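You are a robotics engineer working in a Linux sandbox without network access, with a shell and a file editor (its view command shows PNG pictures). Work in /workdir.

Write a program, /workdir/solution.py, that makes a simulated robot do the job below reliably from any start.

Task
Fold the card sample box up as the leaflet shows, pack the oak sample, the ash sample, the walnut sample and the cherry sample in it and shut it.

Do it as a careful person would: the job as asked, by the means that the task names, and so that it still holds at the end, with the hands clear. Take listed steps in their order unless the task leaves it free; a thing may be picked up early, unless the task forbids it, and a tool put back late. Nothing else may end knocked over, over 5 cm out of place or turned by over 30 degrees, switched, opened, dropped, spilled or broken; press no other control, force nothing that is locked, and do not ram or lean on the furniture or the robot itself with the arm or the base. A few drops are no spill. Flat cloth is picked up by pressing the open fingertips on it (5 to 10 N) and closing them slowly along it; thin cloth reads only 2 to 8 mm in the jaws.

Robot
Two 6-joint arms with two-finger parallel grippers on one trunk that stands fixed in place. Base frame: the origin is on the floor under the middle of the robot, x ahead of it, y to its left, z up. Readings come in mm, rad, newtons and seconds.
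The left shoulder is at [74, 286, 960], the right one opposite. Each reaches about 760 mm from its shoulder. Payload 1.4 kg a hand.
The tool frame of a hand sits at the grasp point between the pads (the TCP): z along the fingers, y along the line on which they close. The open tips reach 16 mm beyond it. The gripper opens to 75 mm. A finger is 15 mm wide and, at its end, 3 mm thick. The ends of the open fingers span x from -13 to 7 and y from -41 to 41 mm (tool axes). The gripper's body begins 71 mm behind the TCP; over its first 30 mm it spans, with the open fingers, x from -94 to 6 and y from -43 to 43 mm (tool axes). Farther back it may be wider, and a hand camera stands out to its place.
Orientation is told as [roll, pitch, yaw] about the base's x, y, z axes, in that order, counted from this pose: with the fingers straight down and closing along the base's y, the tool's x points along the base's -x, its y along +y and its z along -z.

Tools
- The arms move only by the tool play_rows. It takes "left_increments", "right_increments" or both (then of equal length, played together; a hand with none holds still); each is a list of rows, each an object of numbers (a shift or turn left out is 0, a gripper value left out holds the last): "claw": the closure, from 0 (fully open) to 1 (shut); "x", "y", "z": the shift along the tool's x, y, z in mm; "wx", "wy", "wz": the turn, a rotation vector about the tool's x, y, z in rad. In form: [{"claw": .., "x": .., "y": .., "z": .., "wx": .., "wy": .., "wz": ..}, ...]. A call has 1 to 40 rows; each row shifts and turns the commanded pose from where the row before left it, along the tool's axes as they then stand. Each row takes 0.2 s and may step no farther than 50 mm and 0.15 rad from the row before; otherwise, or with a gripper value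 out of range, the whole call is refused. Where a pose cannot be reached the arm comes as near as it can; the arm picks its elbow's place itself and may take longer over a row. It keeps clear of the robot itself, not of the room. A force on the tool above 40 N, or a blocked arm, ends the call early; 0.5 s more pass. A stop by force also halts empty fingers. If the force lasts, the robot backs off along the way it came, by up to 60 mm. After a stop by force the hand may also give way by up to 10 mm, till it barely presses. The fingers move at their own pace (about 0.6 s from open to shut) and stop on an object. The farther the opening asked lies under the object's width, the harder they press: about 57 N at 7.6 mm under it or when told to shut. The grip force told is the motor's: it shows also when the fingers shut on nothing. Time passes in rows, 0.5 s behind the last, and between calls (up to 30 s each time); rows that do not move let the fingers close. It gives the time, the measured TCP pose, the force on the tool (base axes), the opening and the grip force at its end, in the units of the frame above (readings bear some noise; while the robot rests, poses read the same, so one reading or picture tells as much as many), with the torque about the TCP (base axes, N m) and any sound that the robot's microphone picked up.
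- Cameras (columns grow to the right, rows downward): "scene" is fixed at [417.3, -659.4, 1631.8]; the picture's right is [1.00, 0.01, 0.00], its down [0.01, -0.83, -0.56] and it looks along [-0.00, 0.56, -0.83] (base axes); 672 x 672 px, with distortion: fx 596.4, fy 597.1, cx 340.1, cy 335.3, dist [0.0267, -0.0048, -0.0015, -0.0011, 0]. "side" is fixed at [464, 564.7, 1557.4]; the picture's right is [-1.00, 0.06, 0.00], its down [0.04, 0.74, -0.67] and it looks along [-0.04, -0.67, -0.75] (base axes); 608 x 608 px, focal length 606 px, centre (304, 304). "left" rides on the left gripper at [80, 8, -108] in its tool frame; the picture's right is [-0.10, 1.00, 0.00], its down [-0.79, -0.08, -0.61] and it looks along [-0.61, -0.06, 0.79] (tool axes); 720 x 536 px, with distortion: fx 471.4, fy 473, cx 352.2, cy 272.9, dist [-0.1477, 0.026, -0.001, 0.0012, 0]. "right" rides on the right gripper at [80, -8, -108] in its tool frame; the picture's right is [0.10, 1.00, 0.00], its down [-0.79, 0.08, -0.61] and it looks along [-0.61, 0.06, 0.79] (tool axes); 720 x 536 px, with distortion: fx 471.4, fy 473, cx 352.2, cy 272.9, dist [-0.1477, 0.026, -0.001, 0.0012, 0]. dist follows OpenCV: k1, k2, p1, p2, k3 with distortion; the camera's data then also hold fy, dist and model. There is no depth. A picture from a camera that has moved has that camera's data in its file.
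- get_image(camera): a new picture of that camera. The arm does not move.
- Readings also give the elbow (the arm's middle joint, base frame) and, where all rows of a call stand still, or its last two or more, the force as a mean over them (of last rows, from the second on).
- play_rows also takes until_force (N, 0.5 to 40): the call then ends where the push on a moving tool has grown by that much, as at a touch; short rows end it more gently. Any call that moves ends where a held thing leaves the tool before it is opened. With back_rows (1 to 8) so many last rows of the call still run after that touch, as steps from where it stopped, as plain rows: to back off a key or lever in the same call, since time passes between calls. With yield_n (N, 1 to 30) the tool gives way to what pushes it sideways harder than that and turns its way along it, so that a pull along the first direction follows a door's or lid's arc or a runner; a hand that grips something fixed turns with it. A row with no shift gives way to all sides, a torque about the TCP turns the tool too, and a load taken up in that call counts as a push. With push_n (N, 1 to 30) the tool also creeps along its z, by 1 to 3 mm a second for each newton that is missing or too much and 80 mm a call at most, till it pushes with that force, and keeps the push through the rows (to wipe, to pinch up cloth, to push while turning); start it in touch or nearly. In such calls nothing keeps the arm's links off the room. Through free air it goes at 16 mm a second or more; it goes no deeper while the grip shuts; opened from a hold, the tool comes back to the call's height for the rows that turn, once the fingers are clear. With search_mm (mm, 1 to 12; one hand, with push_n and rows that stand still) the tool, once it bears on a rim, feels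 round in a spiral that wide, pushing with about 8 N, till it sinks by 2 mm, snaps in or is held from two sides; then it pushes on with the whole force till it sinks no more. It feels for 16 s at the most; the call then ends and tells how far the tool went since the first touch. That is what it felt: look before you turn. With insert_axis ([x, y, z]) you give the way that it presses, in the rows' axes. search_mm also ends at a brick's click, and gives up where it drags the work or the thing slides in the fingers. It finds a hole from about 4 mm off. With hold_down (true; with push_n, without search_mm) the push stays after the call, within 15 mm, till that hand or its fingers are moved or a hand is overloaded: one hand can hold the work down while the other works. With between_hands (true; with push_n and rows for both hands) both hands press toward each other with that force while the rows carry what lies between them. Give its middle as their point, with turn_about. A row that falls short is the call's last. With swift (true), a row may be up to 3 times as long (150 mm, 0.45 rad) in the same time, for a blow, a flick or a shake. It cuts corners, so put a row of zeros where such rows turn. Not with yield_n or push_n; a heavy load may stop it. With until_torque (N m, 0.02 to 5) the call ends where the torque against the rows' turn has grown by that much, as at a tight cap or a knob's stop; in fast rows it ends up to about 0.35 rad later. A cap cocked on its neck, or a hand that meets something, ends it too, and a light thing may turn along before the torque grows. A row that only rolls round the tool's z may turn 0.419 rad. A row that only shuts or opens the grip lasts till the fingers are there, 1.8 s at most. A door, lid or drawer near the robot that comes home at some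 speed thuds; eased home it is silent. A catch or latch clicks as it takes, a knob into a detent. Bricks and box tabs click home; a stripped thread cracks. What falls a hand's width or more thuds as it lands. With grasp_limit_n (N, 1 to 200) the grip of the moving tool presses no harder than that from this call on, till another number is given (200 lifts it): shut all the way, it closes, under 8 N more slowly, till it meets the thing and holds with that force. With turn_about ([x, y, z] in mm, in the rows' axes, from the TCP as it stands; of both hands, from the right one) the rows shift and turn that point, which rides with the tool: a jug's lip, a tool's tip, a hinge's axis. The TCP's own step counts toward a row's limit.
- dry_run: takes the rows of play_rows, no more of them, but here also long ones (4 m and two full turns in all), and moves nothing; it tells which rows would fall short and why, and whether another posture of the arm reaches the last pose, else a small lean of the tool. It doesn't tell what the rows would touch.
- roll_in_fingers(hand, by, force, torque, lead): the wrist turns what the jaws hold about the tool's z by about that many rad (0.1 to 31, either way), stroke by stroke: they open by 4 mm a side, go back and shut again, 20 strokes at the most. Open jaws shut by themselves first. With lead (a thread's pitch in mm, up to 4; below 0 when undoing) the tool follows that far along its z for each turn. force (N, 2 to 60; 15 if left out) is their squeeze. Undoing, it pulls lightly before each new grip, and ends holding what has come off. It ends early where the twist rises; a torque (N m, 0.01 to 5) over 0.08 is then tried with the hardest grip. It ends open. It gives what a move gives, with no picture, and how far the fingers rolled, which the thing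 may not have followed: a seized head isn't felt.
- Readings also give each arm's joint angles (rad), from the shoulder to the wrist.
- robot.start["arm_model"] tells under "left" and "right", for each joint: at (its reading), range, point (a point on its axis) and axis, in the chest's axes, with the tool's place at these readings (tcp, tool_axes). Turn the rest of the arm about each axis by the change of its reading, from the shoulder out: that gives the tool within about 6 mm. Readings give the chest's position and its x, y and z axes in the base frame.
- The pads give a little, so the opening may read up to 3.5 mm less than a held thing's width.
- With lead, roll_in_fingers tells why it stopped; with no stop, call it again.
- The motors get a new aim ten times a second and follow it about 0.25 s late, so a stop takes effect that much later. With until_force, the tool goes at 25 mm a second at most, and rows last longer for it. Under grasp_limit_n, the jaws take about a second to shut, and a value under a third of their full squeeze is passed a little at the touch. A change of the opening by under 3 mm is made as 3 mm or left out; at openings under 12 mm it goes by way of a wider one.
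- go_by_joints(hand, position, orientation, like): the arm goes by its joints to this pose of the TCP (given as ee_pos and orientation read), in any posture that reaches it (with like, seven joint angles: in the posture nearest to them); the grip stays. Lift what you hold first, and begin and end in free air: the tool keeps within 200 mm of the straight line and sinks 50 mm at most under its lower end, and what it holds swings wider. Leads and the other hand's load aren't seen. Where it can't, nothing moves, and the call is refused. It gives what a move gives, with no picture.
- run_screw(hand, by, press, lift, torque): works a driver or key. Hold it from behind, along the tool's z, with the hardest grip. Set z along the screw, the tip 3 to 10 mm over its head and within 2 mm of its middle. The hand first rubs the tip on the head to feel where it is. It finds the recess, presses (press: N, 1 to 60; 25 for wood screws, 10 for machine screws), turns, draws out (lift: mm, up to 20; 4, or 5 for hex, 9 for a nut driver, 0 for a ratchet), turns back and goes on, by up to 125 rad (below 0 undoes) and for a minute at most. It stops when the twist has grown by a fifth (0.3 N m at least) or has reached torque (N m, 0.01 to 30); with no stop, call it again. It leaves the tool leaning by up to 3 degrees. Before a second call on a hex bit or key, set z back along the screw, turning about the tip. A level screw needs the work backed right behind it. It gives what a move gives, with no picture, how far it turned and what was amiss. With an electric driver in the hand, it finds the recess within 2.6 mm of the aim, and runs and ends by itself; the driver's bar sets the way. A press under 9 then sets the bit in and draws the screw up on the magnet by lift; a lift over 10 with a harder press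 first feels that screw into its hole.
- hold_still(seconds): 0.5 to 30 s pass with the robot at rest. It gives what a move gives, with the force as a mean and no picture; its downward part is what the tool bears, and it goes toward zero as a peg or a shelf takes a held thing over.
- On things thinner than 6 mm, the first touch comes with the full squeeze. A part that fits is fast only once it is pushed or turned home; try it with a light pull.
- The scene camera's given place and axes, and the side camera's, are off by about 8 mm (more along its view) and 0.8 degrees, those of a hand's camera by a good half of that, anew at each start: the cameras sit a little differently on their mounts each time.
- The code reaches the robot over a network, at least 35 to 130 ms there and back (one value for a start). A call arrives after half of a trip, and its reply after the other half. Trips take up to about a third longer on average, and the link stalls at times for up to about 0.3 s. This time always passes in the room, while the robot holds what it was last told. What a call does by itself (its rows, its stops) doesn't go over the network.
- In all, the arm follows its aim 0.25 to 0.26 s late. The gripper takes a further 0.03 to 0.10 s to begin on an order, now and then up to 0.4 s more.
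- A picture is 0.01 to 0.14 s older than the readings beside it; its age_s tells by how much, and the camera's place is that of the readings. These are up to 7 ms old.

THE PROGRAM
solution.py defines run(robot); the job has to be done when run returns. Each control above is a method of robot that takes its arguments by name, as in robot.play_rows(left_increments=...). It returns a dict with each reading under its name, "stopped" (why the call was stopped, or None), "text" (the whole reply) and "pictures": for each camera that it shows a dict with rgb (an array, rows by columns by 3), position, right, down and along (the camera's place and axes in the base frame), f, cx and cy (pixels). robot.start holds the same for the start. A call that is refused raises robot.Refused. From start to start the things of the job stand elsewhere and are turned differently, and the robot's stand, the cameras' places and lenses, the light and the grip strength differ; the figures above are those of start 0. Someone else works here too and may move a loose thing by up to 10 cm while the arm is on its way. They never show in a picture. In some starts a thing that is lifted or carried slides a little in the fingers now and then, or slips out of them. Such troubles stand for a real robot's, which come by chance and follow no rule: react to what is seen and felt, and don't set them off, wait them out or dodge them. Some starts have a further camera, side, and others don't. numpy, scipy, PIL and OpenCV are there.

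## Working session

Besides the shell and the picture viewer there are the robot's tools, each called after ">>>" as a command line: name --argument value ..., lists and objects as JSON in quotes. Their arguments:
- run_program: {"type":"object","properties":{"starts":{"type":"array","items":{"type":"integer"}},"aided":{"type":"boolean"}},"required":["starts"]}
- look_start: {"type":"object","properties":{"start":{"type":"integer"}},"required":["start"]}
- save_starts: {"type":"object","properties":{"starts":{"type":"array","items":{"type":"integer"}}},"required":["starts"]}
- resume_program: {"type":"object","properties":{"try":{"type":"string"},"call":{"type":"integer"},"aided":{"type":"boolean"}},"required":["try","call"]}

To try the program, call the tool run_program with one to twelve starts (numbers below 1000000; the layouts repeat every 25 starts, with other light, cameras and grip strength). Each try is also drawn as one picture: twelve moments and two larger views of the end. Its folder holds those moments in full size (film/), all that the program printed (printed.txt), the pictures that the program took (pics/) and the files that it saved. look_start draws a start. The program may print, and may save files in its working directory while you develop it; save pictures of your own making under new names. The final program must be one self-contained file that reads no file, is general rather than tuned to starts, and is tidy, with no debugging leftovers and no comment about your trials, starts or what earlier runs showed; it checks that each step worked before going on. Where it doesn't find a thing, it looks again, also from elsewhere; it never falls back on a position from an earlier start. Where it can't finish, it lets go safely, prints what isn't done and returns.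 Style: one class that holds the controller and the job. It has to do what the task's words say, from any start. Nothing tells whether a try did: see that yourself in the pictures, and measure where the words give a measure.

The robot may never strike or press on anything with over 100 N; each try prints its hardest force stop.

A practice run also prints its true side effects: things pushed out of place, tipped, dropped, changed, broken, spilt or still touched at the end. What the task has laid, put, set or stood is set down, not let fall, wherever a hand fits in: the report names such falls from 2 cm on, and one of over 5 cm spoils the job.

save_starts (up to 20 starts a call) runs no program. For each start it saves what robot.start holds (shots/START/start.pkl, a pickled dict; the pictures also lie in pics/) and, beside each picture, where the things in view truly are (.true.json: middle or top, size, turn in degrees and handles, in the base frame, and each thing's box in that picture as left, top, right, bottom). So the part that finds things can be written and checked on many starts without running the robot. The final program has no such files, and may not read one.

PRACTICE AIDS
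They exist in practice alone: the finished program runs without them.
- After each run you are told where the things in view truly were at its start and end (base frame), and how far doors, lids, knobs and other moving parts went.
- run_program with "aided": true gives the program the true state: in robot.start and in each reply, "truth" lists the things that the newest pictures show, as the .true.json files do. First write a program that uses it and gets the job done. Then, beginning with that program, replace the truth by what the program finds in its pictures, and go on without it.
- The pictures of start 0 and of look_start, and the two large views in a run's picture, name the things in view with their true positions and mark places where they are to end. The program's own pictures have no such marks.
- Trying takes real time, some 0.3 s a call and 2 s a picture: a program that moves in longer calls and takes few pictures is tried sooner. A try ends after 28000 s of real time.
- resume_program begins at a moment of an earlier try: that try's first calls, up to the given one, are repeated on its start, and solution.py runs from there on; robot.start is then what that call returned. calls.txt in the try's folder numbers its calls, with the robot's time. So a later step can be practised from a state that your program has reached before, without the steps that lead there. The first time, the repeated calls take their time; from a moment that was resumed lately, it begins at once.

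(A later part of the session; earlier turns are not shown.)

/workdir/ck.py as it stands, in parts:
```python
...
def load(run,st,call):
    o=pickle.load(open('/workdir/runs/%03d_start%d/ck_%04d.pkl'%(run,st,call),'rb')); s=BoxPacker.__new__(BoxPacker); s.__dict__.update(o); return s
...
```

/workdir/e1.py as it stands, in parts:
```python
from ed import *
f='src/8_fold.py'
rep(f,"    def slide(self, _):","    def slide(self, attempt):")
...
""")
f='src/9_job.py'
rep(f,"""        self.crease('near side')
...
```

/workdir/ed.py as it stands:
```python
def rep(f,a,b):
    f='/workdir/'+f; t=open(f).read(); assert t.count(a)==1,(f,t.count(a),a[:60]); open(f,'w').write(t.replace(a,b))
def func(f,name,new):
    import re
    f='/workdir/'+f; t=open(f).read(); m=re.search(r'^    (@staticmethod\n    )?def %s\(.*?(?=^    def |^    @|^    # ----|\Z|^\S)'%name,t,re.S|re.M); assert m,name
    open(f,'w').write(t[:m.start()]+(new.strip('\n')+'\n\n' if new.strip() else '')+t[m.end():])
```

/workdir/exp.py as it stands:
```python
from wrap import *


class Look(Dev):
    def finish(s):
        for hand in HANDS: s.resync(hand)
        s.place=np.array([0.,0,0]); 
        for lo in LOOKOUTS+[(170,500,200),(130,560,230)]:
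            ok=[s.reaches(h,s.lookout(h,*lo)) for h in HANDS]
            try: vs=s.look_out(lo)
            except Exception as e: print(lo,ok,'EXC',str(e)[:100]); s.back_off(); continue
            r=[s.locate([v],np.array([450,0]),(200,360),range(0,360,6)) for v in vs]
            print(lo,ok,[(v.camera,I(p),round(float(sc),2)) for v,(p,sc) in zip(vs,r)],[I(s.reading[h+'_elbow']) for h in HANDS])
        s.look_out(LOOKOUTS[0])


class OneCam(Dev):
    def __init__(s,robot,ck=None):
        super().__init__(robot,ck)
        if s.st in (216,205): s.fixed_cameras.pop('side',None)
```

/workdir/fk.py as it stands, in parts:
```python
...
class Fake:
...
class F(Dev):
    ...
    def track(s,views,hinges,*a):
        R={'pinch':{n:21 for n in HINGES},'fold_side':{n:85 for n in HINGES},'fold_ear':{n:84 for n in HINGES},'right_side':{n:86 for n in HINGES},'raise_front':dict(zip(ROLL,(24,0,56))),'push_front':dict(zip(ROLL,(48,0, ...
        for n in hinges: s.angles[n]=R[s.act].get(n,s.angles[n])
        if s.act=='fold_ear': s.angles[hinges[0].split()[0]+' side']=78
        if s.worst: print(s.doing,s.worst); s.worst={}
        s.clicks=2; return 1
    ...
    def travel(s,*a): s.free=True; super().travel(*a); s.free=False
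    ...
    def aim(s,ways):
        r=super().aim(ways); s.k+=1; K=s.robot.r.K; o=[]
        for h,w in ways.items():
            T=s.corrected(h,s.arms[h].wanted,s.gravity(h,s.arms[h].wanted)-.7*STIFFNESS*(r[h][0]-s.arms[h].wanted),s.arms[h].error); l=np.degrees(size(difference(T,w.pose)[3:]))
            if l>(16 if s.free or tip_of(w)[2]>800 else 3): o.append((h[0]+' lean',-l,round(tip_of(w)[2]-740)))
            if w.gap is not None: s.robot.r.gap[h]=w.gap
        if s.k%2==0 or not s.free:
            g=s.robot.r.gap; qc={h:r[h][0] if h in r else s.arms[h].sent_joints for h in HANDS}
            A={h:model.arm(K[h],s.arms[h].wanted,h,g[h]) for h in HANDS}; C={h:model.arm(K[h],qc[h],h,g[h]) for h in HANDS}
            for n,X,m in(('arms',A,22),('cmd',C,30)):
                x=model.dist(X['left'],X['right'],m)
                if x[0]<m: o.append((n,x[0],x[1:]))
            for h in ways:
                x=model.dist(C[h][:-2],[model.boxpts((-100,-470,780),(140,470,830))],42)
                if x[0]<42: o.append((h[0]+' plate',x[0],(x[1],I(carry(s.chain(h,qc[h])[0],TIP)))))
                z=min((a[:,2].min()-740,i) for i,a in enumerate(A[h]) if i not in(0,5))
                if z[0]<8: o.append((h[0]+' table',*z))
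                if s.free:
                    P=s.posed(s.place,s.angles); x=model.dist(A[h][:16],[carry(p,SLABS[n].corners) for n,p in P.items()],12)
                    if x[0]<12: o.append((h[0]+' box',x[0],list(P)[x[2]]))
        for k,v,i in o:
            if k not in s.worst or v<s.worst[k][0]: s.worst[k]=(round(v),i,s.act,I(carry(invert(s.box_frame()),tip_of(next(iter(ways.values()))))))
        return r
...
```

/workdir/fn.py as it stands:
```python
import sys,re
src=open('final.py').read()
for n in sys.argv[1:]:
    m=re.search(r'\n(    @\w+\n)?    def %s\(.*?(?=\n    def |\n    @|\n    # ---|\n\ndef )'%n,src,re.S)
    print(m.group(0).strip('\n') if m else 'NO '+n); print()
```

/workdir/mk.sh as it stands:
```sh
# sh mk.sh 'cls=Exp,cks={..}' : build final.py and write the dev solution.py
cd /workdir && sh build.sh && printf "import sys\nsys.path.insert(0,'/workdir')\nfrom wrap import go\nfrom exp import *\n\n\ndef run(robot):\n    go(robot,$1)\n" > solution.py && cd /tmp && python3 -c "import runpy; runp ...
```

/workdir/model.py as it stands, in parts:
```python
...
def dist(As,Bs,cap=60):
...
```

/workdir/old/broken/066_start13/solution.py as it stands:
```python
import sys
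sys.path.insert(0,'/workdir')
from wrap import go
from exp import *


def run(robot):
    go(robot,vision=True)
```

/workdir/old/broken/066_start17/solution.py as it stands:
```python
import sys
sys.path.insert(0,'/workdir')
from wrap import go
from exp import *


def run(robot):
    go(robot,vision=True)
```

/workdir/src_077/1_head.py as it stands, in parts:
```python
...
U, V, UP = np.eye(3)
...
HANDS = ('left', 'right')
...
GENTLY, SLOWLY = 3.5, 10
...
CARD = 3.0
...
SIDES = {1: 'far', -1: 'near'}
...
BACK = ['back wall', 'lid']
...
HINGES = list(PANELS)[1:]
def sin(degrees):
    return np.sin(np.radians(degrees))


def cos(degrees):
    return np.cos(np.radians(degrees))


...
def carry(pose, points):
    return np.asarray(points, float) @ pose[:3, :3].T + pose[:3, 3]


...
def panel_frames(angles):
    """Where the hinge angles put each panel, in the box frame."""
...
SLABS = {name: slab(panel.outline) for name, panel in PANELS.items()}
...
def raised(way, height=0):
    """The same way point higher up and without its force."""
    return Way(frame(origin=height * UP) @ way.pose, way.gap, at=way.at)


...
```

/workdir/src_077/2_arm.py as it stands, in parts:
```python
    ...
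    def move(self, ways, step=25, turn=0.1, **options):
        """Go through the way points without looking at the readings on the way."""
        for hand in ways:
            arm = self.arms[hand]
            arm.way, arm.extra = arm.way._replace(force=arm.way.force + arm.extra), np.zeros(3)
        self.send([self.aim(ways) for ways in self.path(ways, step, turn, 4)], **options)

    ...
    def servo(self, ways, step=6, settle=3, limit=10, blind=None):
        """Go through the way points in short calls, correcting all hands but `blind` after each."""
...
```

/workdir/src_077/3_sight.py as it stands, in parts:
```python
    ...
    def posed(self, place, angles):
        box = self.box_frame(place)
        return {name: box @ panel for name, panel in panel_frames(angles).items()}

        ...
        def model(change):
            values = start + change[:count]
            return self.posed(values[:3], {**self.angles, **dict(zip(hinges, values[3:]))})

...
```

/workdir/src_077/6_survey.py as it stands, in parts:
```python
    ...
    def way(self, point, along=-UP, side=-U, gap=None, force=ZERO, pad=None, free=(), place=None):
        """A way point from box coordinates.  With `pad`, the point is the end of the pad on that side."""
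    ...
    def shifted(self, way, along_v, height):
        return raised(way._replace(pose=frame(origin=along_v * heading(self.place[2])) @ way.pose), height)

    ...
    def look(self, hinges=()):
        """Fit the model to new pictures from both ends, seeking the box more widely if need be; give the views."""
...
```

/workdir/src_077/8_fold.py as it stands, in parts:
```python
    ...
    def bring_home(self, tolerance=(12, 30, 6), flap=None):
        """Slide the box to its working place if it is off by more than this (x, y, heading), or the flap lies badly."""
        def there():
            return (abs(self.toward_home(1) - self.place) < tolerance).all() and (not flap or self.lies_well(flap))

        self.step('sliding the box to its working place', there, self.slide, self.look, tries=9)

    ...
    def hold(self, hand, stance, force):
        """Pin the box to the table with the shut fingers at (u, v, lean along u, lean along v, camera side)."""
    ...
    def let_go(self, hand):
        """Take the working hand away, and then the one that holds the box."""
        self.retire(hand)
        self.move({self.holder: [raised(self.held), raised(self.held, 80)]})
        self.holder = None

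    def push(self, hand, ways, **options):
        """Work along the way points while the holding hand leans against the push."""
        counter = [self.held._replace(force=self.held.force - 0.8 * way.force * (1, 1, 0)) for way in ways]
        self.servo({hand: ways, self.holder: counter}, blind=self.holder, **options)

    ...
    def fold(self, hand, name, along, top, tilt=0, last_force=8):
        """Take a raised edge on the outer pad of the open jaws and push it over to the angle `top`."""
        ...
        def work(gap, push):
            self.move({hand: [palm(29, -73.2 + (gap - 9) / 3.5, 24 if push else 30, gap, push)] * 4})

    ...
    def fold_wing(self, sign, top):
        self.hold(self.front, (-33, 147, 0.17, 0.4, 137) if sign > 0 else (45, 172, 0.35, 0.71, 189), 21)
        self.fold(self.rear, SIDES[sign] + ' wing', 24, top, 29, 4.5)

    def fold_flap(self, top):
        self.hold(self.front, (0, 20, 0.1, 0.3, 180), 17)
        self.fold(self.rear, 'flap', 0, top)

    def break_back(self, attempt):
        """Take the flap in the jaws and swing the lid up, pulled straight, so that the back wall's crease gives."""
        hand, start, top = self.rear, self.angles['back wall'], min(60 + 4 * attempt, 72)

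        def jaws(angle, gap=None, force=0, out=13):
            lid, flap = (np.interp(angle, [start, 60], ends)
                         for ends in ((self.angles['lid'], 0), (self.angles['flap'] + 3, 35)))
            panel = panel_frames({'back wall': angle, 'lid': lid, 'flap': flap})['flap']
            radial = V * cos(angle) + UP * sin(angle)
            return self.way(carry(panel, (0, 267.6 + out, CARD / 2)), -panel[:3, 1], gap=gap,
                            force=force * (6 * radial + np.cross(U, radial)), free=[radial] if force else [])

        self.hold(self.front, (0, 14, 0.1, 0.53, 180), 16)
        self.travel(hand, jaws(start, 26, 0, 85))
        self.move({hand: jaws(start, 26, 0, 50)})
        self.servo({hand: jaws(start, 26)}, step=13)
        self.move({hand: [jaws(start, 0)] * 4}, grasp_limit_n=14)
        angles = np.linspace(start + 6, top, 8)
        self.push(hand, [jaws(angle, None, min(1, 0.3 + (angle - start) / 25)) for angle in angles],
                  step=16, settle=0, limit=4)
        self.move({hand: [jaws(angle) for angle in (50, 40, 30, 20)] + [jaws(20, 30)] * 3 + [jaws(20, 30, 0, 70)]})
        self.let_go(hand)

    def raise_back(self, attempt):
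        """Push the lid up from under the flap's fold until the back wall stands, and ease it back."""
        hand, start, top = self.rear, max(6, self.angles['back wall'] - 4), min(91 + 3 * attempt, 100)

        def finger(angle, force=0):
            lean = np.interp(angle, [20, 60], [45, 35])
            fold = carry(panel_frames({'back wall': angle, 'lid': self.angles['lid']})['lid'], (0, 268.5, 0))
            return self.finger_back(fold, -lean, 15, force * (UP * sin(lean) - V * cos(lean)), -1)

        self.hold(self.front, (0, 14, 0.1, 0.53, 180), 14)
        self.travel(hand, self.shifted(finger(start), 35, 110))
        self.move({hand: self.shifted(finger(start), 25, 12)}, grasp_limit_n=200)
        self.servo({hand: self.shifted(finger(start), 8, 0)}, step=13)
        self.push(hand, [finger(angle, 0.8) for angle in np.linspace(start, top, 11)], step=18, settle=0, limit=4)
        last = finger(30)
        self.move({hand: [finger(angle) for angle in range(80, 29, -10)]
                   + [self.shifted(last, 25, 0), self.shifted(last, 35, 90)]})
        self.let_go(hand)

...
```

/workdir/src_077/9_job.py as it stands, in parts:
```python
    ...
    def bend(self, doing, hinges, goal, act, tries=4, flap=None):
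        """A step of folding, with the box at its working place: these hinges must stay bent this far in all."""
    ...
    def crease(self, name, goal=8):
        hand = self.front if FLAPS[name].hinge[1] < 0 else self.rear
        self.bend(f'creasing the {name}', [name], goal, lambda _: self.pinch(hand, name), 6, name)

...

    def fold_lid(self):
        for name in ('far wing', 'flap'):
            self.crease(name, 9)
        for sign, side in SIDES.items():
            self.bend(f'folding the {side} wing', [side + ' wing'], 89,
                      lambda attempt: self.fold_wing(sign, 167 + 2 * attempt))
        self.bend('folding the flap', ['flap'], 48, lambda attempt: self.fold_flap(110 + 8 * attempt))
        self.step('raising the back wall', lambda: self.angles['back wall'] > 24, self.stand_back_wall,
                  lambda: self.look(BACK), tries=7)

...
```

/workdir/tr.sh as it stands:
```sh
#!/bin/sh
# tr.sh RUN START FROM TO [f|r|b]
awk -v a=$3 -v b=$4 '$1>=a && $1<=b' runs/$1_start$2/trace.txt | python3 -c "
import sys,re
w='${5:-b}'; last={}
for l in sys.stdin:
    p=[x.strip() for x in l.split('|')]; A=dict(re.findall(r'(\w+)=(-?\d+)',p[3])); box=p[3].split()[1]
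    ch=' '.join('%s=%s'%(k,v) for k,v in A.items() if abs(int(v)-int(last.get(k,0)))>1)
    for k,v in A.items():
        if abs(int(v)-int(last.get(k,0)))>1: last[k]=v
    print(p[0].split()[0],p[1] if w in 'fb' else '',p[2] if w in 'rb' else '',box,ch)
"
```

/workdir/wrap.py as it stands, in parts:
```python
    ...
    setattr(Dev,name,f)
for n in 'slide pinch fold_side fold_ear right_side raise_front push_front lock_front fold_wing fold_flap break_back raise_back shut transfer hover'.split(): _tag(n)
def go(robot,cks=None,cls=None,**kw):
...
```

```bash
cd /workdir && python3 - <<'E'
from ed import *
func('src/8_fold.py','break_back','''
    def break_back(self, attempt):
        """Take the flap in the jaws and swing the lid up, pulled straight, so that the back wall's crease gives."""
        hand, start, top = self.rear, self.angles['back wall'], min(60 + 4 * attempt, 72)
        bent, wide = max(self.angles['flap'] + 3, 45), np.interp(self.angles['flap'], [18, 42], [50, 26])
        grip = max(13, ((wide / 2 + 2.3) * cos(bent) + 1) / sin(bent))

        def jaws(angle, gap=None, force=0, out=grip):
            lid, flap = (np.interp(angle, [start, 60], ends) for ends in ((self.angles['lid'], 0), (bent, 35)))
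            panel = panel_frames({'back wall': angle, 'lid': lid, 'flap': flap})['flap']
            radial = V * cos(angle) + UP * sin(angle)
            return self.way(carry(panel, (0, 267.6 + out, CARD / 2)), -panel[:3, 1], gap=gap,
                            force=force * (6 * radial + np.cross(U, radial)), free=[radial] if force else [])

        self.hold(self.front, (0, 14, 0.1, 0.53, 180), 16)
        self.travel(hand, jaws(start, wide, 0, 85))
        self.move({hand: jaws(start, wide, 0, 50)})
        self.servo({hand: jaws(start, wide)}, step=13)
        self.move({hand: [jaws(start, 0)] * 4}, grasp_limit_n=14)
        angles = np.linspace(start + 6, top, 8)
        self.push(hand, [jaws(angle, None, min(1, 0.3 + (angle - start) / 25)) for angle in angles],
                  step=16, settle=0, limit=4)
        self.move({hand: [jaws(angle) for angle in (50, 40, 30, 20)] + [jaws(20, 30)] * 3 + [jaws(20, 30, 0, 70)]})
        self.let_go(hand)

    def lay_lid(self, _):
        """Press the lid, which has sprung half way back, down to the table, where its own folds can be made."""
        hand, start = self.rear, self.angles['back wall'] + 5

        def finger(angle, force=0):
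            point = carry(panel_frames({'back wall': angle, 'lid': self.angles['lid']})['lid'], (0, 215, CARD))
            return self.way(point, -UP - 0.2 * V, gap=0, force=-force * UP, free=[UP] if force else [])

        self.hold(self.front, (0, 14, 0.1, 0.53, 180), 14)
        self.travel(hand, raised(finger(start), 60))
        self.move({hand: [finger(angle) for angle in np.linspace(start, 3, 6)]}, pace=SLOWLY)
        self.move({hand: [finger(0, 2)] + [finger(0, 6)] * 4}, pace=GENTLY)
        self.move({hand: [finger(0), raised(finger(0), 90)]})
        self.let_go(hand)
''')
func('src/9_job.py','fold_lid','''
    def fold_back_wall(self):
        self.step('raising the back wall', lambda: self.angles['back wall'] > 24, self.stand_back_wall,
                  lambda: self.look(BACK), tries=7)

    def fold_lid(self):
        self.crease('far wing', 9)
        self.crease('flap', 20)
        self.fold_back_wall()
        self.step('laying the lid down to fold its wings', lambda: self.angles['back wall'] < 14, self.lay_lid,
                  lambda: self.look(BACK))
        for sign, side in SIDES.items():
            self.bend(f'folding the {side} wing', [side + ' wing'], 89,
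                      lambda attempt: self.fold_wing(sign, 167 + 2 * attempt))
        self.bend('folding the flap', ['flap'], 48, lambda attempt: self.fold_flap(110 + 8 * attempt))
        self.fold_back_wall()
''')
rep('wrap.py','break_back raise_back shut','break_back raise_back lay_lid shut')
rep('fk.py',"'pinch':{n:21 for n in HINGES}","'lay_lid':{'back wall':4},'pinch':{n:26 for n in HINGES}")
E
cat build.sh; sh build.sh; for i in 16 8; do python3 fk.py $i $(python3 -c "import json;print(json.load(open('v/edges.json'))[$i])") 0 packing 2>&1 | tail -9 | cut -c1-330; done; for s in 41 216 33; do grep -E "creasing the (far wing|flap)" runs/076_start$s/steps.txt; done; grep -n "skip" wrap.py | cut -c1-60 | head -3; python3 -c "
import pickle
for s,c in((41,841),(216,866),(33,908)): o=pickle.load(open('runs/076_start%d/ck_%04d.pkl'%(s,c),'rb')); print(o['count'],o['calls'])"
```

```text
cd /workdir && cat $(ls src/*.py | LC_ALL=C sort) > final.py
edge trusted [] 8
edge 263 home [422,115,-93]
   left cherry [472,186,143] (0, 6) -> [420,390,-166]
   left walnut [355,116,88] (90, 6) -> [330,435,-153]
edge trusted [] 8
folding the far wing {'arms': (22, (15, 4), 'fold_wing', '[103,229,71]')}
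16 calls 793 {}
edge trusted [] 8
edge 299 home [415,115,-93]
   left walnut [417,335,117] (90, 6) -> [420,390,-166]
edge trusted [] 8
folding the far wing {'arms': (20, (15, 4), 'fold_wing', '[96,232,84]')}
8 calls 762 {}
819 creasing the far wing 1744s
841 creasing the flap 1792s
846 creasing the far wing 1818s
866 creasing the flap 1865s
886 creasing the far wing 1849s
908 creasing the flap 1898s
35:        p=Proxy(robot); s.G=np.eye(4); s.count=0; s.skip=
37:            o=pickle.load(open(ck,'rb')); p.T,p.calls=o.p
66:        if s.skip: return
26 841
26 866
26 908
```

```bash
cd /workdir && cat >> exp.py <<'E'


class Redo(Dev):
    def __init__(s,robot,ck=None):
        super().__init__(robot,ck)
        if ck and '/076_' in ck: s.skip-=1
E
sh mk.sh "cls=Redo,cks={41:(76,841),216:(76,866),33:(76,908)},vision=True,stop='packing'"
```

```text
ok
```

>>> resume_program --try "076_start41" --call 841 --aided true

```text
start 41: the program ran to its end; ended at 2103 s after 412 calls; force stops 0; side effects: none; picture: runs/079_start41/film.png
truly, at the start (base frame, mm): card sample box middle [461.0, -120.0, 741.0], turned 138.0 degrees; oak sample middle [391.0, -466.0, 748.0], turned 53.0 degrees; card sample box inside top [460.0, -121.0, 743.0], turned 138.0 degrees; ash sample middle [557.0, -433.0, 748.0], turned -152.0 degrees; walnut sample middle [355.0, 116.0, 748.0], turned 178.0 degrees; cherry sample middle [472.0, 186.0, 748.0], turned -127.0 degrees; card sample box lid middle [329.0, -265.0, 741.0], turned to -0.0 degrees (shut 90.0, open 0.0); card sample box right lid wing middle [249.0, -196.0, 741.0], turned to 0.0 degrees (shut 90.0, open 0.0); card sample box back wall middle [393.0, -194.0, 741.0], turned to -0.0 degrees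 (shut 90.0, open 0.0); card sample box lid flap middle [267.0, -332.0, 741.0], turned to 0.0 degrees (shut 90.0, open 0.0); card sample box right side middle [375.0, -42.0, 741.0], turned to 0.0 degrees (shut 90.0, open 0.0); card sample box right back ear middle [308.0, -116.0, 741.0], turned to 0.0 degrees (shut 90.0, open 0.0); card sample box left lid wing middle [405.0, -338.0, 741.0], turned to 0.0 degrees (shut 90.0, open 0.0); card sample box left back ear middle [479.0, -272.0, 741.0], turned to 0.0 degrees (shut 90.0, open 0.0); card sample box right front ear middle [444.0, 34.0, 741.0], turned to -0.0 degrees (shut 90.0, open 0.0); card sample box left side middle [546.0, -198.0, 741.0], turned to 0.0 degrees (shut 90.0, open 0.0)
truly, at the end (base frame, mm): card sample box middle [395.0, 105.0, 741.0], turned 178.0 degrees; oak sample middle [391.0, -466.0, 748.0], turned 53.0 degrees; card sample box inside top [395.0, 103.0, 743.0], turned 178.0 degrees; ash sample middle [557.0, -433.0, 748.0], turned -152.0 degrees; walnut sample middle [467.0, 478.0, 748.0], turned -156.0 degrees; cherry sample middle [418.0, 389.0, 748.0], turned -75.0 degrees; card sample box lid flap middle [384.0, -167.0, 808.0], turned to 34.0 degrees (shut 90.0, open 0.0); card sample box right lid wing middle [302.0, -81.0, 791.0], turned to 93.4 degrees (shut 90.0, open 0.0); card sample box wall top middle [398.0, 179.0, 790.0], turned to 87.9 degrees (shut 90.0, open 0.0); card sample box lid middle [387.0, -87.0, 772.0], turned to 4.5 degrees (shut 90.0, open 0.0); card sample box front wall middle [398.0, 182.0, 766.0], turned to 89.4 degrees (shut 90.0, open 0.0); card sample box left lid wing middle [472.0, -88.0, 791.0], turned to 97.6 degrees (shut 90.0, open 0.0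); card sample box inner wall middle [398.0, 175.0, 766.0], turned to 91.2 degrees (shut 90.0, open 0.0); card sample box right front ear middle [335.0, 181.0, 766.0], turned to 89.6 degrees (shut 90.0, open 0.0); card sample box left front ear middle [461.0, 176.0, 766.0], turned to 89.6 degrees (shut 90.0, open 0.0); card sample box back wall middle [391.0, 5.0, 747.0], turned to 12.3 degrees (shut 90.0, open 0.0)
truly, parts that move: card sample box lid turns from 90 (shut) to 0 (open) degrees: -0 at the start, -0.1 to 20 on the way, 4.5 at the end; card sample box right lid wing turns from 90 (shut) to 0 (open) degrees: 0 at the start, 0 to 165.9 on the way, 93.4 at the end; card sample box back wall turns from 90 (shut) to 0 (open) degrees: -0 at the start, -0 to 90.5 on the way, 12.3 at the end; card sample box lid flap turns from 90 (shut) to 0 (open) degrees: 0 at the start, 0 to 66 on the way, 34 at the end; card sample box right side turns from 90 (shut) to 0 (open) degrees: 0 at the start, 0 to 145.8 on the way, 89.1 at the end; card sample box right back ear turns from 90 (shut) to 0 (open) degrees: 0 at the start, -25.6 to 155 on the way, 81.9 at the end; card sample box left lid wing turns from 90 (shut) to 0 (open) degrees: 0 at the start, 0 to 171 on the way, 97.6 at the end; card sample box left back ear turns from 90 (shut) to 0 (open) degrees: 0 at the start, -18.7 to 156.9 on the way, 86.6 at the end
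folding the flap
```

```bash
cd /workdir; cut -c1-150 runs/079_start41/log.txt; awk '{print $1,$2}' runs/079_start41/trace.txt | awk '$2!=l{print; l=$2}' | tr '\n' ' '
```

```text
resumed at call 841
863 pinch> [3,-6,-1] flap=29 | 
898 break_back> [5,-6,0] bw=17 fbe=86 | 
937 raise_back> [5,-7,0] bw=7 | 
973 break_back> [6,-8,1] bw=21 | 
1012 raise_back> [6,-8,1] bw=41 lid=5 nbe=85 | nbe-9
1028 lay_lid> [6,-9,1] bw=5 lid=2 nbe=82 | 
1071 fold_wing> [6,-9,1] bw=8 Fw=98 | 
1115 fold_wing> [6,-9,1] Nw=94 | nbe-5
1147 fold_flap> [6,-9,1] bw=11 | nbe-6
1182 fold_flap> [6,-9,1]  | nbe-7
1217 fold_flap> [6,-10,1]  | nbe-6
1251 fold_flap> [6,-10,1]  | fbe-5 nbe-6
Not finished: gave up while folding the flap (4 tries did not do it); this and the later steps are not done.
   back_off at call 1251 fold_flap
calls 1253 real 951 s cpu 78 s
842 pinch 864 break_back 899 raise_back 938 break_back 974 raise_back 1013 lay_lid 1029 fold_wing 1116 fold_flap 
```

```bash
cd /workdir && ./tr.sh 079 41 904 930 r | cut -c1-110; echo; ./tr.sh 079 41 979 990 r | cut -c1-110; echo; ./tr.sh 079 41 1120 1140 r | cut -c1-110
```

```text
904  p[0,279,55] e[-1,0,-3] F[0,-1,0] w[0,0,0] g0/42 [0,-1,0] fw=89 wt=88 iw=91 bw=7 flap=29 fs=89 fbe=86 ns=8
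905  p[0,271,49] e[-2,0,-1] F[0,-1,0] w[0,1,1] g0/41 [0,-1,0] 
906  p[0,271,49] e[0,-1,-1] F[0,-1,0] w[0,1,1] g0/42 [0,-1,0] 
907  p[0,263,49] e[-1,-3,1] F[0,0,0] w[0,1,2] g0/42 [0,-1,0] 
908  p[0,258,62] e[-1,0,2] F[0,0,1] w[0,1,2] g0/42 [0,-1,0] 
909  p[0,254,75] e[1,1,2] F[0,0,0] w[0,1,2] g0/42 [0,-1,0] 
910  p[0,248,87] e[1,0,0] F[0,0,0] w[0,0,1] g0/42 [0,-1,0] 
911  p[0,242,99] e[1,-1,0] F[-1,1,1] w[0,0,1] g0/42 [0,-1,0] 
912  p[0,234,110] e[-1,0,0] F[0,1,1] w[0,1,1] g0/42 [0,-1,0] 
913  p[0,226,122] e[0,0,0] F[-1,1,0] w[0,1,1] g0/42 [0,-1,0] nfe=90
914  p[0,217,132] e[0,-1,1] F[0,1,1] w[0,1,1] g0/42 [0,-1,0] ffe=90
915  p[0,208,142] e[0,0,-1] F[0,1,1] w[0,1,1] g0/42 [0,-1,0] 
916  p[0,197,150] e[0,1,-3] F[-1,1,1] w[0,1,1] g0/42 [0,-1,0] 
917  p[0,187,159] e[0,1,0] F[0,1,1] w[0,1,1] g0/42 [0,-1,0] 
918  p[0,175,166] e[1,0,1] F[0,0,0] w[0,1,1] g0/42 [0,-1,0] 
919  p[0,163,173] e[0,-1,0] F[0,1,0] w[0,0,1] g0/42 [0,-1,0] 
920  p[0,151,178] e[0,0,-1] F[0,1,0] w[0,1,1] g0/42 [0,-1,0] 
921  p[0,138,183] e[0,0,0] F[0,0,0] w[0,1,1] g0/42 [0,-1,0] 
922  p[0,125,187] e[-1,1,0] F[0,0,0] w[0,1,1] g0/42 [0,-1,0] 
923  p[0,112,190] e[0,0,0] F[0,0,0] w[0,0,1] g0/42 [0,-1,0] 
924  p[0,98,192] e[1,-1,1] F[0,0,0] w[0,0,1] g0/42 [0,-1,0] 
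925  p[0,85,193] e[-1,0,0] F[0,1,1] w[0,0,1] g0/42 [0,-1,0] 
926  p[0,71,193] e[1,0,0] F[0,-1,0] w[0,0,1] g0/42 [0,-1,0] 
927  p[0,57,192] e[0,1,-1] F[0,0,0] w[0,0,1] g0/42 [0,-1,0] 
928  p[0,275,193] e[-2,0,-2] F[0,2,3] w[0,0,0] g0/42 [0,-1,0] 
929  p[-21,288,180] e[-2,1,-1] F[0,0,1] w[0,0,0] g0/42 [0,-1,0] 
930  p[-21,288,180] e[-1,1,-1] F[0,0,1] w[0,0,0] g75/0 [0,-1,0] 

979  p[0,276,66] e[-2,-2,-2] F[0,0,0] w[0,0,0] g0/0 [0,0,0] fw=89 wt=88 iw=91 bw=21 lid=2 flap=30 fs=89 fbe=87
980  p[0,267,60] e[-1,0,-1] F[0,-1,-1] w[0,1,1] g0/0 [0,0,0] 
981  p[0,267,60] e[0,0,-1] F[0,0,0] w[0,1,1] g0/0 [0,0,0] 
982  p[0,259,60] e[-1,-1,1] F[0,-1,0] w[0,1,2] g0/0 [0,0,0] 
983  p[0,254,73] e[2,0,1] F[-1,1,1] w[0,1,2] g0/0 [0,0,0] bw=23
984  p[0,249,86] e[0,0,1] F[0,1,1] w[0,1,2] g0/0 [0,0,0] bw=26
985  p[0,242,98] e[1,1,-1] F[-1,0,1] w[0,1,1] g0/0 [0,0,0] bw=28 lid=5
986  p[0,235,110] e[-1,1,0] F[-1,0,0] w[0,1,1] g0/0 [0,0,0] bw=31
987  p[0,226,121] e[0,1,0] F[-1,0,1] w[0,1,1] g0/0 [0,0,0] bw=35 nbe=84
988  p[0,217,132] e[0,0,0] F[-1,1,1] w[0,0,1] g0/0 [0,0,0] bw=39
989  p[0,207,142] e[0,0,-1] F[-1,1,1] w[0,0,1] g0/0 [0,0,0] bw=43
990  p[0,196,151] e[0,0,-1] F[-1,2,2] w[0,0,2] g0/0 [0,0,0] bw=47 lid=7 nbe=86

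1120  p[0,321,15] e[0,0,-2] F[0,0,-3] w[0,0,0] g75/0 [0,0,0] fw=89 wt=88 iw=91 bw=4 lid=2 flap=30 fs=89 fbe=87
1121  p[0,317,12] e[0,1,-3] F[0,0,0] w[0,0,0] g75/0 [0,0,0] 
1122  p[0,313,9] e[0,0,-1] F[0,0,1] w[0,0,1] g75/0 [0,0,0] bw=2
1123  p[0,313,9] e[1,0,-1] F[0,0,3] w[0,0,2] g75/0 [0,0,0] 
1124  p[0,305,9] e[-2,1,1] F[0,0,3] w[0,0,2] g75/0 [0,0,0] 
1125  p[0,302,14] e[-1,-3,0] F[0,0,5] w[0,-1,2] g75/0 [0,0,0] bw=4
1126  p[0,298,18] e[-1,-5,0] F[0,-2,6] w[0,-2,2] g75/0 [0,0,0] flap=34
1127  p[0,294,21] e[0,-6,2] F[0,-3,3] w[0,-4,2] g75/0 [0,0,0] flap=45
1128  p[0,289,23] e[-1,-8,1] F[0,-3,3] w[0,-4,1] g75/0 [0,0,0] flap=56
1129  p[0,284,25] e[-1,-2,1] F[0,-2,1] w[0,-3,1] g75/0 [0,0,0] lid=4
1130  p[0,278,26] e[-1,3,0] F[0,-3,0] w[0,-2,0] g75/0 [0,-1,0] 
1131  p[0,271,27] e[-1,-1,0] F[0,-4,1] w[0,-3,1] g75/0 [0,-1,0] lid=6 flap=66
1132  p[0,268,28] e[0,-5,0] F[0,-3,1] w[1,-3,0] g75/0 [0,-1,0] bw=12 flap=52 Fw=98
1133  p[0,264,28] e[1,-3,-1] F[0,-2,1] w[1,-3,0] g75/0 [0,-1,0] flap=54
1134  p[0,260,27] e[1,-2,0] F[0,-2,0] w[1,-2,-1] g75/0 [0,-1,0] lid=8
1135  p[0,260,27] e[1,-2,0] F[0,-1,0] w[1,-2,-1] g75/0 [0,-1,0] 
1136  p[0,260,27] e[1,-2,0] F[0,-1,0] w[0,-2,-1] g75/0 [0,-1,0] 
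1137  p[0,260,27] e[1,-2,0] F[0,-1,-1] w[0,-1,0] g75/0 [0,-1,0] 
1138  p[0,303,61] e[-2,-2,-2] F[0,1,5] w[0,0,0] g75/0 [0,0,0] lid=4 flap=32
1139  p[-24,286,180] e[-2,-3,-3] F[-1,0,2] w[0,0,0] g75/0 [0,0,0] ffe=90 nfe=90
1140  p[-24,286,180] e[-2,-3,-3] F[-1,0,2] w[0,0,0] g75/0 [0,0,0] 
```

```bash
cd /workdir && python3 - <<'E'
from ed import *
rep('src/8_fold.py',"self.hold(self.front, (0, 20, 0.1, 0.3, 180), 17)\n        self.fold(self.rear, 'flap', 0, top)","self.hold(self.front, (0, 145, 0.1, 0.7, 180), 17)\n        self.fold(self.rear, 'flap', 0, top)")
rep('src/8_fold.py',"""        self.travel(hand, self.shifted(finger(start), 35, 110))
        self.move({hand: self.shifted(finger(start), 25, 12)}, grasp_limit_n=200)
""","""        self.travel(hand, self.shifted(finger(start), clear + 10, 110))
        self.move({hand: self.shifted(finger(start), clear, 12)}, grasp_limit_n=200)
""")
rep('src/8_fold.py',"""min(91 + 3 * attempt, 100)

""","""min(91 + 3 * attempt, 100)
        clear = max(25, 60 * cos(sum(self.angles[name] for name in (*BACK, 'flap'))) + 10)

""")
rep('fk.py',"if k not in s.worst or","k=k+' '+s.act\n            if k not in s.worst or")
E
sh build.sh; for i in 16 8 12 5 10; do python3 fk.py $i $(python3 -c "import json;print(json.load(open('v/edges.json'))[$i])") 0 packing 2>&1 | grep -E "flap|back|lid|calls|Error" | cut -c1-330; done
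```

```text
16 calls 796 {}
8 calls 765 {}
12 calls 754 {}
5 calls 768 {}
10 calls 750 {}
```

```bash
cd /workdir && cat > fh.py <<'E'
import fk,sys,json
from fk import *
os.chdir('/tmp')
class G(F):
    def hold(s,h,st,f):
        if s.act=='fold_flap': st=s.st_
        super().hold(h,st,f)
        K=s.robot.r.K; A=model.arm(K[h],s.arms[h].wanted,h,0); P=s.posed(s.place,s.angles); P={n:p for n,p in P.items() if n not in('lid','back wall','base')}
        x=model.dist(A[:16],[carry(p,SLABS[n].corners) for n,p in P.items()],60)
        if s.act in('fold_flap','fold_wing'): s.o.append((s.act,round(x[0]),list(P)[x[2]] if x[0]<60 else ''))
    def aim(s,ways):
        r=super().aim(ways)
        if s.act=='fold_flap' and s.holder:
            K=s.robot.r.K; g=s.robot.r.gap; A={h:model.arm(K[h],s.arms[h].wanted,h,g[h]) for h in HANDS}; s.m=min(s.m,model.dist(A['left'],A['right'],60)[0])
        return r
import io,contextlib,copy
for i in (8,12):
    G.edge=json.load(open('/workdir/v/edges.json'))[i]; G.x0=0; G.stop='folding the flap'; s=G(Fake(i)); s.o=[]; s.m=99
    with contextlib.redirect_stdout(io.StringIO()):
        try: s.work()
        except KeyboardInterrupt: pass
    print(i,s.o)
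    for st in [(0,145,.1,.7,180),(0,150,.2,.53,180),(0,145,.2,.53,180),(0,140,.2,.45,180),(10,150,.3,.6,180)]:
        s.st_=st; s.o=[]; s.m=99; s.worst={}; s.angles['flap']=29; s.fold_flap(110); print(st,s.o,'arms',round(s.m),s.worst)
E
python3 fh.py 2>&1 | cut -c1-220
```

```text
8 [('fold_wing', 8, 'near back ear'), ('fold_wing', 8, 'far back ear')]
(0, 145, 0.1, 0.7, 180) [('fold_flap', 2, 'far back ear')] arms 35 {}
(0, 150, 0.2, 0.53, 180) [('fold_flap', 17, 'far back ear')] arms 18 {'cmd fold_flap': (18, (15, 4), 'fold_flap', '[0,223,31]'), 'arms fold_flap': (18, (10, 2), 'fold_flap', '[0,223,31]')}
(0, 145, 0.2, 0.53, 180) [('fold_flap', 13, 'far back ear')] arms 23 {'cmd fold_flap': (26, (15, 4), 'fold_flap', '[0,223,31]')}
(0, 140, 0.2, 0.45, 180) [('fold_flap', 15, 'far back ear')] arms 22 {'cmd fold_flap': (16, (15, 4), 'fold_flap', '[0,223,31]'), 'arms fold_flap': (22, (10, 3), 'fold_flap', '[0,223,31]')}
(10, 150, 0.3, 0.6, 180) [('fold_flap', 13, 'far back ear')] arms 23 {}
12 [('fold_wing', 8, 'near back ear'), ('fold_wing', 8, 'far back ear')]
(0, 145, 0.1, 0.7, 180) [('fold_flap', 2, 'far back ear')] arms 35 {}
(0, 150, 0.2, 0.53, 180) [('fold_flap', 17, 'far back ear')] arms 18 {'cmd fold_flap': (16, (9, 15), 'fold_flap', '[0,223,31]'), 'arms fold_flap': (18, (8, 10), 'fold_flap', '[0,223,31]')}
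(0, 145, 0.2, 0.53, 180) [('fold_flap', 13, 'far back ear')] arms 23 {'cmd fold_flap': (25, (9, 15), 'fold_flap', '[0,223,31]')}
(0, 140, 0.2, 0.45, 180) [('fold_flap', 15, 'far back ear')] arms 22 {'cmd fold_flap': (16, (9, 15), 'fold_flap', '[0,223,31]'), 'arms fold_flap': (22, (8, 10), 'fold_flap', '[0,223,31]')}
(10, 150, 0.3, 0.6, 180) [('fold_flap', 13, 'far back ear')] arms 23 {}
```

```bash
cd /workdir && sed -i 's/(0, 145, 0.1, 0.7, 180), 17/(0, 143, 0.25, 0.62, 180), 17/' src/8_fold.py && sh mk.sh "cls=Redo,cks={41:(76,841)},vision=True" && sed -i 's/for st in \[.*\]:/for st in [(0,143,.25,.62,180)]:/' fh.py && python3 fh.py | cut -c1-200
```

```text
ok
8 [('fold_wing', 8, 'near back ear'), ('fold_wing', 8, 'far back ear')]
(0, 143, 0.25, 0.62, 180) [('fold_flap', 7, 'far back ear')] arms 32 {}
12 [('fold_wing', 8, 'near back ear'), ('fold_wing', 8, 'far back ear')]
(0, 143, 0.25, 0.62, 180) [('fold_flap', 7, 'far back ear')] arms 32 {}
```

>>> resume_program --try "076_start41" --call 841 --aided true

```text
start 41: the program ran to its end; ended at 2223 s after 492 calls; force stops 0; side effects: none; picture: runs/080_start41/film.png
truly, at the start (base frame, mm): card sample box middle [461.0, -120.0, 741.0], turned 138.0 degrees; oak sample middle [391.0, -466.0, 748.0], turned 53.0 degrees; card sample box inside top [460.0, -121.0, 743.0], turned 138.0 degrees; ash sample middle [557.0, -433.0, 748.0], turned -152.0 degrees; walnut sample middle [355.0, 116.0, 748.0], turned 178.0 degrees; cherry sample middle [472.0, 186.0, 748.0], turned -127.0 degrees; card sample box lid middle [329.0, -265.0, 741.0], turned to -0.0 degrees (shut 90.0, open 0.0); card sample box right lid wing middle [249.0, -196.0, 741.0], turned to 0.0 degrees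 (shut 90.0, open 0.0); card sample box back wall middle [393.0, -194.0, 741.0], turned to -0.0 degrees (shut 90.0, open 0.0); card sample box lid flap middle [267.0, -332.0, 741.0], turned to 0.0 degrees (shut 90.0, open 0.0); card sample box right side middle [375.0, -42.0, 741.0], turned to 0.0 degrees (shut 90.0, open 0.0); card sample box right back ear middle [308.0, -116.0, 741.0], turned to 0.0 degrees (shut 90.0, open 0.0); card sample box left lid wing middle [405.0, -338.0, 741.0], turned to 0.0 degrees (shut 90.0, open 0.0); card sample box left back ear middle [479.0, -272.0, 741.0], turned to 0.0 degrees (shut 90.0, open 0.0); card sample box right front ear middle [444.0, 34.0, 741.0], turned to -0.0 degrees (shut 90.0, open 0.0); card sample box left side middle [546.0, -198.0, 741.0], turned to 0.0 degrees (shut 90.0, open 0.0)
truly, at the end (base frame, mm): card sample box middle [395.0, 103.0, 741.0], turned 177.0 degrees; card sample box wall top middle [399.0, 176.0, 790.0], turned to 87.6 degrees (shut 90.0, open 0.0); card sample box front wall middle [399.0, 180.0, 766.0], turned to 89.4 degrees (shut 90.0, open 0.0); card sample box inner wall middle [399.0, 172.0, 766.0], turned to 91.6 degrees (shut 90.0, open 0.0); card sample box lid middle [395.0, 96.0, 786.0], turned to 95.1 degrees (shut 90.0, open 0.0); card sample box right side middle [304.0, 107.0, 766.0], turned to 89.7 degrees (shut 90.0, open 0.0); card sample box right lid wing middle [309.0, 102.0, 768.0], turned to 93.9 degrees (shut 90.0, open 0.0); card sample box back wall middle [392.0, 25.0, 766.0], turned to 87.5 degrees (shut 90.0, open 0.0); card sample box left side middle [487.0, 98.0, 766.0], turned to 89.7 degrees (shut 90.0, open 0.0); sample box leaflet middle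 [799.0, -122.0, 873.0], turned -90.0 degrees
truly, parts that move: card sample box lid turns from 90 (shut) to 0 (open) degrees: -0 at the start, -0 to 95.1 on the way, 95.1 at the end; card sample box right lid wing turns from 90 (shut) to 0 (open) degrees: 0 at the start, 0 to 168.1 on the way, 93.9 at the end; card sample box back wall turns from 90 (shut) to 0 (open) degrees: -0 at the start, -0 to 90.5 on the way, 87.5 at the end; card sample box lid flap turns from 90 (shut) to 0 (open) degrees: 0 at the start, 0 to 110.4 on the way, 84.6 at the end; card sample box right side turns from 90 (shut) to 0 (open) degrees: 0 at the start, 0 to 89.7 on the way, 89.7 at the end; card sample box right back ear turns from 90 (shut) to 0 (open) degrees: 0 at the start, 0 to 90 on the way, 89.5 at the end; card sample box left lid wing turns from 90 (shut) to 0 (open) degrees: 0 at the start, 0 to 172 on the way, 97.5 at the end; card sample box left back ear turns from 90 (shut) to 0 (open) degrees: 0 at the start, 0 to 90.1 on the way, 89.4 at the end
shutting the box
```

```bash
cd /workdir; cut -c1-150 runs/080_start41/log.txt
```

```text
resumed at call 841
863 pinch> [3,-7,-1] flap=30 | 
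898 break_back> [5,-7,0] bw=17 fbe=86 | 
938 raise_back> [5,-7,0] bw=37 | fbe-6 nbe-7
954 lay_lid> [5,-8,0] bw=4 lid=0 | 
997 fold_wing> [5,-8,0] Fw=98 | 
1039 fold_wing> [5,-8,0] Nw=94 | 
1072 fold_flap> [5,-8,0] flap=59 | nbe-7
1107 break_back> [5,-8,0] bw=15 flap=53 | nbe-6
1146 raise_back> [5,-9,0] bw=36 | fbe-6 Fw+7 nbe-7
  S 1149 cherry 0.94 err [2,1,-1] moved [1,1] True
  S 1151 cherry 0.92 err [1,1,-1] moved [-1,0] True
1176 transfer> [5,-9,0]  | fbe-6 nbe-7
  S 1179 walnut 0.92 err [1,1,1] moved [1,1] True
  S 1181 walnut 0.87 err [1,-1,0] moved [0,-2] True
1206 transfer> [5,-9,0]  | fbe-6 Fw+6 nbe-7
  S 1209 oak 0.94 err [-3,-4,0] moved [0,0] True
  S 1211 oak 0.91 err [-2,-4,0] moved [1,0] True
1233 transfer> [5,-9,0]  | fbe-6 nbe-7
  S 1236 ash 0.92 err [-4,-5,0] moved [-2,-1] True
  S 1238 ash 0.90 err [-5,-4,1] moved [-1,1] True
1266 transfer> [5,-9,0]  | fbe-6 nbe-6
1333 shut> [6,-12,0] bw=88 lid=95 flap=85 fbe=89 nbe=90 | flap-15 fbe-9 nbe-10 Nw-12
The box is folded, packed and shut.
calls 1333 real 891 s cpu 92 s
```

```bash
cd /workdir && for a in break_back raise_back; do echo $a; grep -h "$a>" runs/06[4-9]*/log.txt runs/07[0-6]*/log.txt | grep -oE " bw=[0-9]+" | sort | uniq -c | awk '{printf "%s x%s, ",$2,$1}'; echo; grep -h "$a>" runs/06[4-9]*/log.txt runs/07[0-6]*/log.txt | grep -oE " (bw|lid)[-+][0-9]+" | tr '\n' ' '; echo; done; grep -h "pinch>" runs/06[4-9]*/log.txt runs/07[0-6]*/log.txt | grep -oE " flap[-+=][0-9]+" | sort | uniq -c | awk '{printf "%s x%s, ",$2,$1}'; python3 fn.py lies_well slide pin_point
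```

```text
break_back
bw=18 x19, bw=19 x13, bw=20 x6, bw=23 x1, 
 bw-19  lid+24  lid+5  bw-7  lid+9  bw-13  lid+19  lid+6  bw-6  lid+7  bw-5  lid+8 
raise_back
bw=37 x7, bw=38 x17, bw=39 x11, bw=40 x2, bw=41 x1, 
 bw-22  lid+28  lid+5  bw-5  lid+6  lid+6  lid+5  bw-8  lid+10  bw-8  lid+10  bw-8  lid+12  bw-9  lid+14  lid+5  lid+5  lid+7 
flap=16 x25, flap=17 x12, flap=18 x1,     def lies_well(self, flap):
        """Whether a flap's crease lies on the table, and its rim well on or well off it."""
        hinge, outward, length, _ = FLAPS[flap]
        crease, rim = carry(self.box_frame(), np.r_[hinge, 0] + np.outer((0, length), outward))[:, 0] - self.table_edge
        return crease > 12 and not -7 < rim < 13

    def slide(self, attempt):
        """Pin the box near both ends with the fingertips and draw it toward its working place."""
        points = {self.front: self.pin_point(self.front, PINS[0]), self.rear: self.pin_point(self.rear, PINS[1])}
        force = min(11 + 2 * attempt, 17)

        def pin(hand, part, height=0, push=0, pull=0):
            start, point, end = (carry(self.box_frame(self.toward_home(share)), points[hand]) for share in (0, part, 1))
            return self.fingertip(hand, point + height * UP, pull * unit(end - start) - push * UP, [UP] if push else [])

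        for hand in points:
            self.travel(hand, pin(hand, 0, 70))
        self.move({hand: pin(hand, 0, 8) for hand in points})
        self.move({hand: pin(hand, 0, 0, 4) for hand in points}, pace=GENTLY)
        self.move({hand: pin(hand, 0, 0, force) for hand in points})
        for hand, point in points.items():
            point[:2] = carry(invert(self.box_frame()) @ self.true_pose(hand), TIP)[:2]
        self.servo({hand: [pin(hand, part, 0, force, 0.4 * force) for part in np.linspace(0, 1, 4)] for hand in points},
                   step=10, settle=5)
        self.move({hand: [pin(hand, 1, 0, force), pin(hand, 1), pin(hand, 1, 70)] for hand in points}, step=15)
        self.place = self.toward_home(1)

    def pin_point(self, hand, panel_points):
        """The first of these points that lies flat on the table and within reach, here and at the working place."""
        frames = panel_frames(self.angles)
        for name, u, v in panel_points:
            ends = [carry(self.box_frame(place), (u, v, CARD)) for place in (self.place, self.home)]
            if frames[name][2, 2] > cos(5) and all(
                    end[0] > self.table_edge + 25 and self.reaches(hand, self.fingertip(hand, end)) for end in ends):
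                return np.array([u, v, CARD])
        raise RuntimeError(f'the {hand} hand cannot pin the box')
```

```bash
cd /workdir && grep -E "(break|raise)_back>.* (bw|lid)[-+](8|9|[0-9][0-9])" runs/06[4-9]*/log.txt runs/07[0-6]*/log.txt | cut -c6-120; python3 - <<'E'
from ed import *
func('src/9_job.py','stand_back_wall','''
    def opened(self):
        """How far the lid is turned up from the table."""
        return self.angles['back wall'] + self.angles['lid']

    def stand_back_wall(self, attempt):
        if self.opened() < 18:
            self.crease('flap', 20)
            self.bring_home()
        creased = self.angles['back wall'] > max(10, self.angles['lid'])
        (self.raise_back if creased else self.break_back)(attempt)
''')
rep('src/9_job.py',"""        self.crease('flap', 20)
        self.fold_back_wall()
        self.step('laying the lid down to fold its wings', lambda: self.angles['back wall'] < 14, self.lay_lid,
                  lambda: self.look(BACK))
""","""        self.crease('flap', 20)
        self.fold_back_wall()
        self.step('laying the lid down for its wings', lambda: self.opened() < 18, self.lay_lid, lambda: self.look(BACK))
""")
E
grep -n "angles\['back wall'\] + self.angles\['lid'\]" src/*.py; grep -n "cos(5)" src/*.py; python3 fn.py track scan | head -70
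```

```text
066_start9/log.txt:947 raise_back> [2,2,0] bw=40 nbe=85 | SHARE 0.66 bw-22 lid+28 flap-8 nbe-8
066_start9/log.txt:974 break_back> [1,3,1]  | SHARE 0.67 bw-19 lid+24 flap-8 nbe-9
068_start33/log.txt:980 break_back> [-2,-5,2] bw=18 flap=47 fbe=86 | SHARE 0.67 bw-7 lid+9 flap-7
068_start33/log.txt:1017 raise_back> [-2,-5,2] bw=39 lid=3 | SHARE 0.62 bw-8 lid+10
068_start33/log.txt:1020 raise_back> [-2,-5,2]  | SHARE 0.64 bw-8 lid+10 flap-5
074_start216/log.txt:927 break_back> [1,-8,2] bw=18 flap=50 | SHARE 0.76 bw-13 lid+19
074_start216/log.txt:997 raise_back> [1,-9,2] bw=41 lid=5 fbe=85 | SHARE 0.71 bw-8 lid+12 flap-8 fbe-5 Fw+14 nbe-5
074_start216/log.txt:1000 raise_back> [1,-9,2]  | SHARE 0.72 bw-9 lid+14 nbe-5
074_start243/log.txt:907 break_back> [5,-5,0] bw=18 flap=49 fbe=84 | bw-5 lid+8
src/8_fold.py:392:        front, rear, start = self.front, self.rear, self.angles['back wall'] + self.angles['lid'] - 5
src/9_job.py:67:        return self.angles['back wall'] + self.angles['lid']
src/9_job.py:116:        self.step('shutting the box', lambda: self.angles['back wall'] + self.angles['lid'] > 176, self.shut,
src/8_fold.py:19:            if frames[name][2, 2] > cos(5) and all(
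    def track(self, views, hinges):
        """Fit the model to new views, after work on these hinges; tell the share of its outline that they bear out."""
        def camera_spread(view):
            return [1.5] * 3 + [0.003] * 3 if view.camera in HANDS else [0.5] * 3 + [0.001] * 3

        swung = [name for name in riding_on(hinges) if name not in self.locked]
        loose = [name for name in HINGES if name not in self.locked and (name in swung or abs(self.angles[name]) > 2)]
        self.fit(views, (24, 16, 10, 6, 4, 3), (15, 15, 4), camera_spread, (), set(PANELS) - set(swung))
        probes, chief = [self.probe(view) for view in views], [name for name in hinges if name != 'wall top']
        sides = [name for name in loose if 'side' in name]
        for name in sides:
            self.scan(probes, {name: self.angles[name] + np.arange(-24, 25, 3)}, 0.5)
        if chief:
            self.scan(probes, {name: range(0, 96, 5) if chief[1:] else range(0, 126, 3) for name in chief})
        for name in swung + sides + chief:
            step = 1 if name in ('back wall', 'lid') else 3
            angles = np.minimum(self.angles[name] + step * np.arange(-12, 13), 93 if name in ROLL else 130)
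            self.scan(probes, {name: angles}, 0.2 if name in hinges else 0.5)
        self.fit(views, (8, 5, 3, 2), (3, 3, 1), camera_spread, loose)
        return self.agreement(views)

    def scan(self, probes, ranges, inertia=0):
        """Try these angles of these hinges; keep those that put card, light, shade and edges where they are seen."""
        names, panels = riding_on(ranges), self.posed(self.place, self.angles)
        others = {name: pose for name, pose in panels.items() if name not in names}
        grounds = [self.first_hits(others, probe.eye, probe.rays) for probe in probes]

        def likeness(guess):
            panels = self.posed(self.place, {**self.angles, **guess})
            score = -inertia * sum(abs(angle - self.angles[name]) for name, angle in guess.items())
            for probe, ground in zip(probes, grounds):
                hits = self.first_hits({name: panels[name] for name in names}, probe.eye, probe.rays)
                depth, facing = np.where(hits[0] < ground[0], hits, ground)
                score += (probe.card + 0.3 * probe.lit * np.clip((facing - 0.55) / 0.3, -1, 1))[depth < np.inf].sum()
                rim = self.contours(probe.view, panels, names)
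                offset, strength = self.find_edges(probe.view, rim, 4)
                shown = probe.view.brown[tuple(np.int32(rim.pixels[:, ::-1] - 3 * rim.normals[:, ::-1]).T)]
                score += 1.5 * (strength * np.exp(-(offset / 4) ** 2) - 0.35 * shown).sum()
            return score

        guesses = [dict(zip(ranges, angles)) for angles in product(*ranges.values())]
        if 'front wall' in ranges and 'inner wall' in ranges:
            guesses = [{**guess, 'wall top': guess['inner wall'] ** 2 / 90} for guess in guesses]
        self.angles.update(max(guesses, key=likeness))
```

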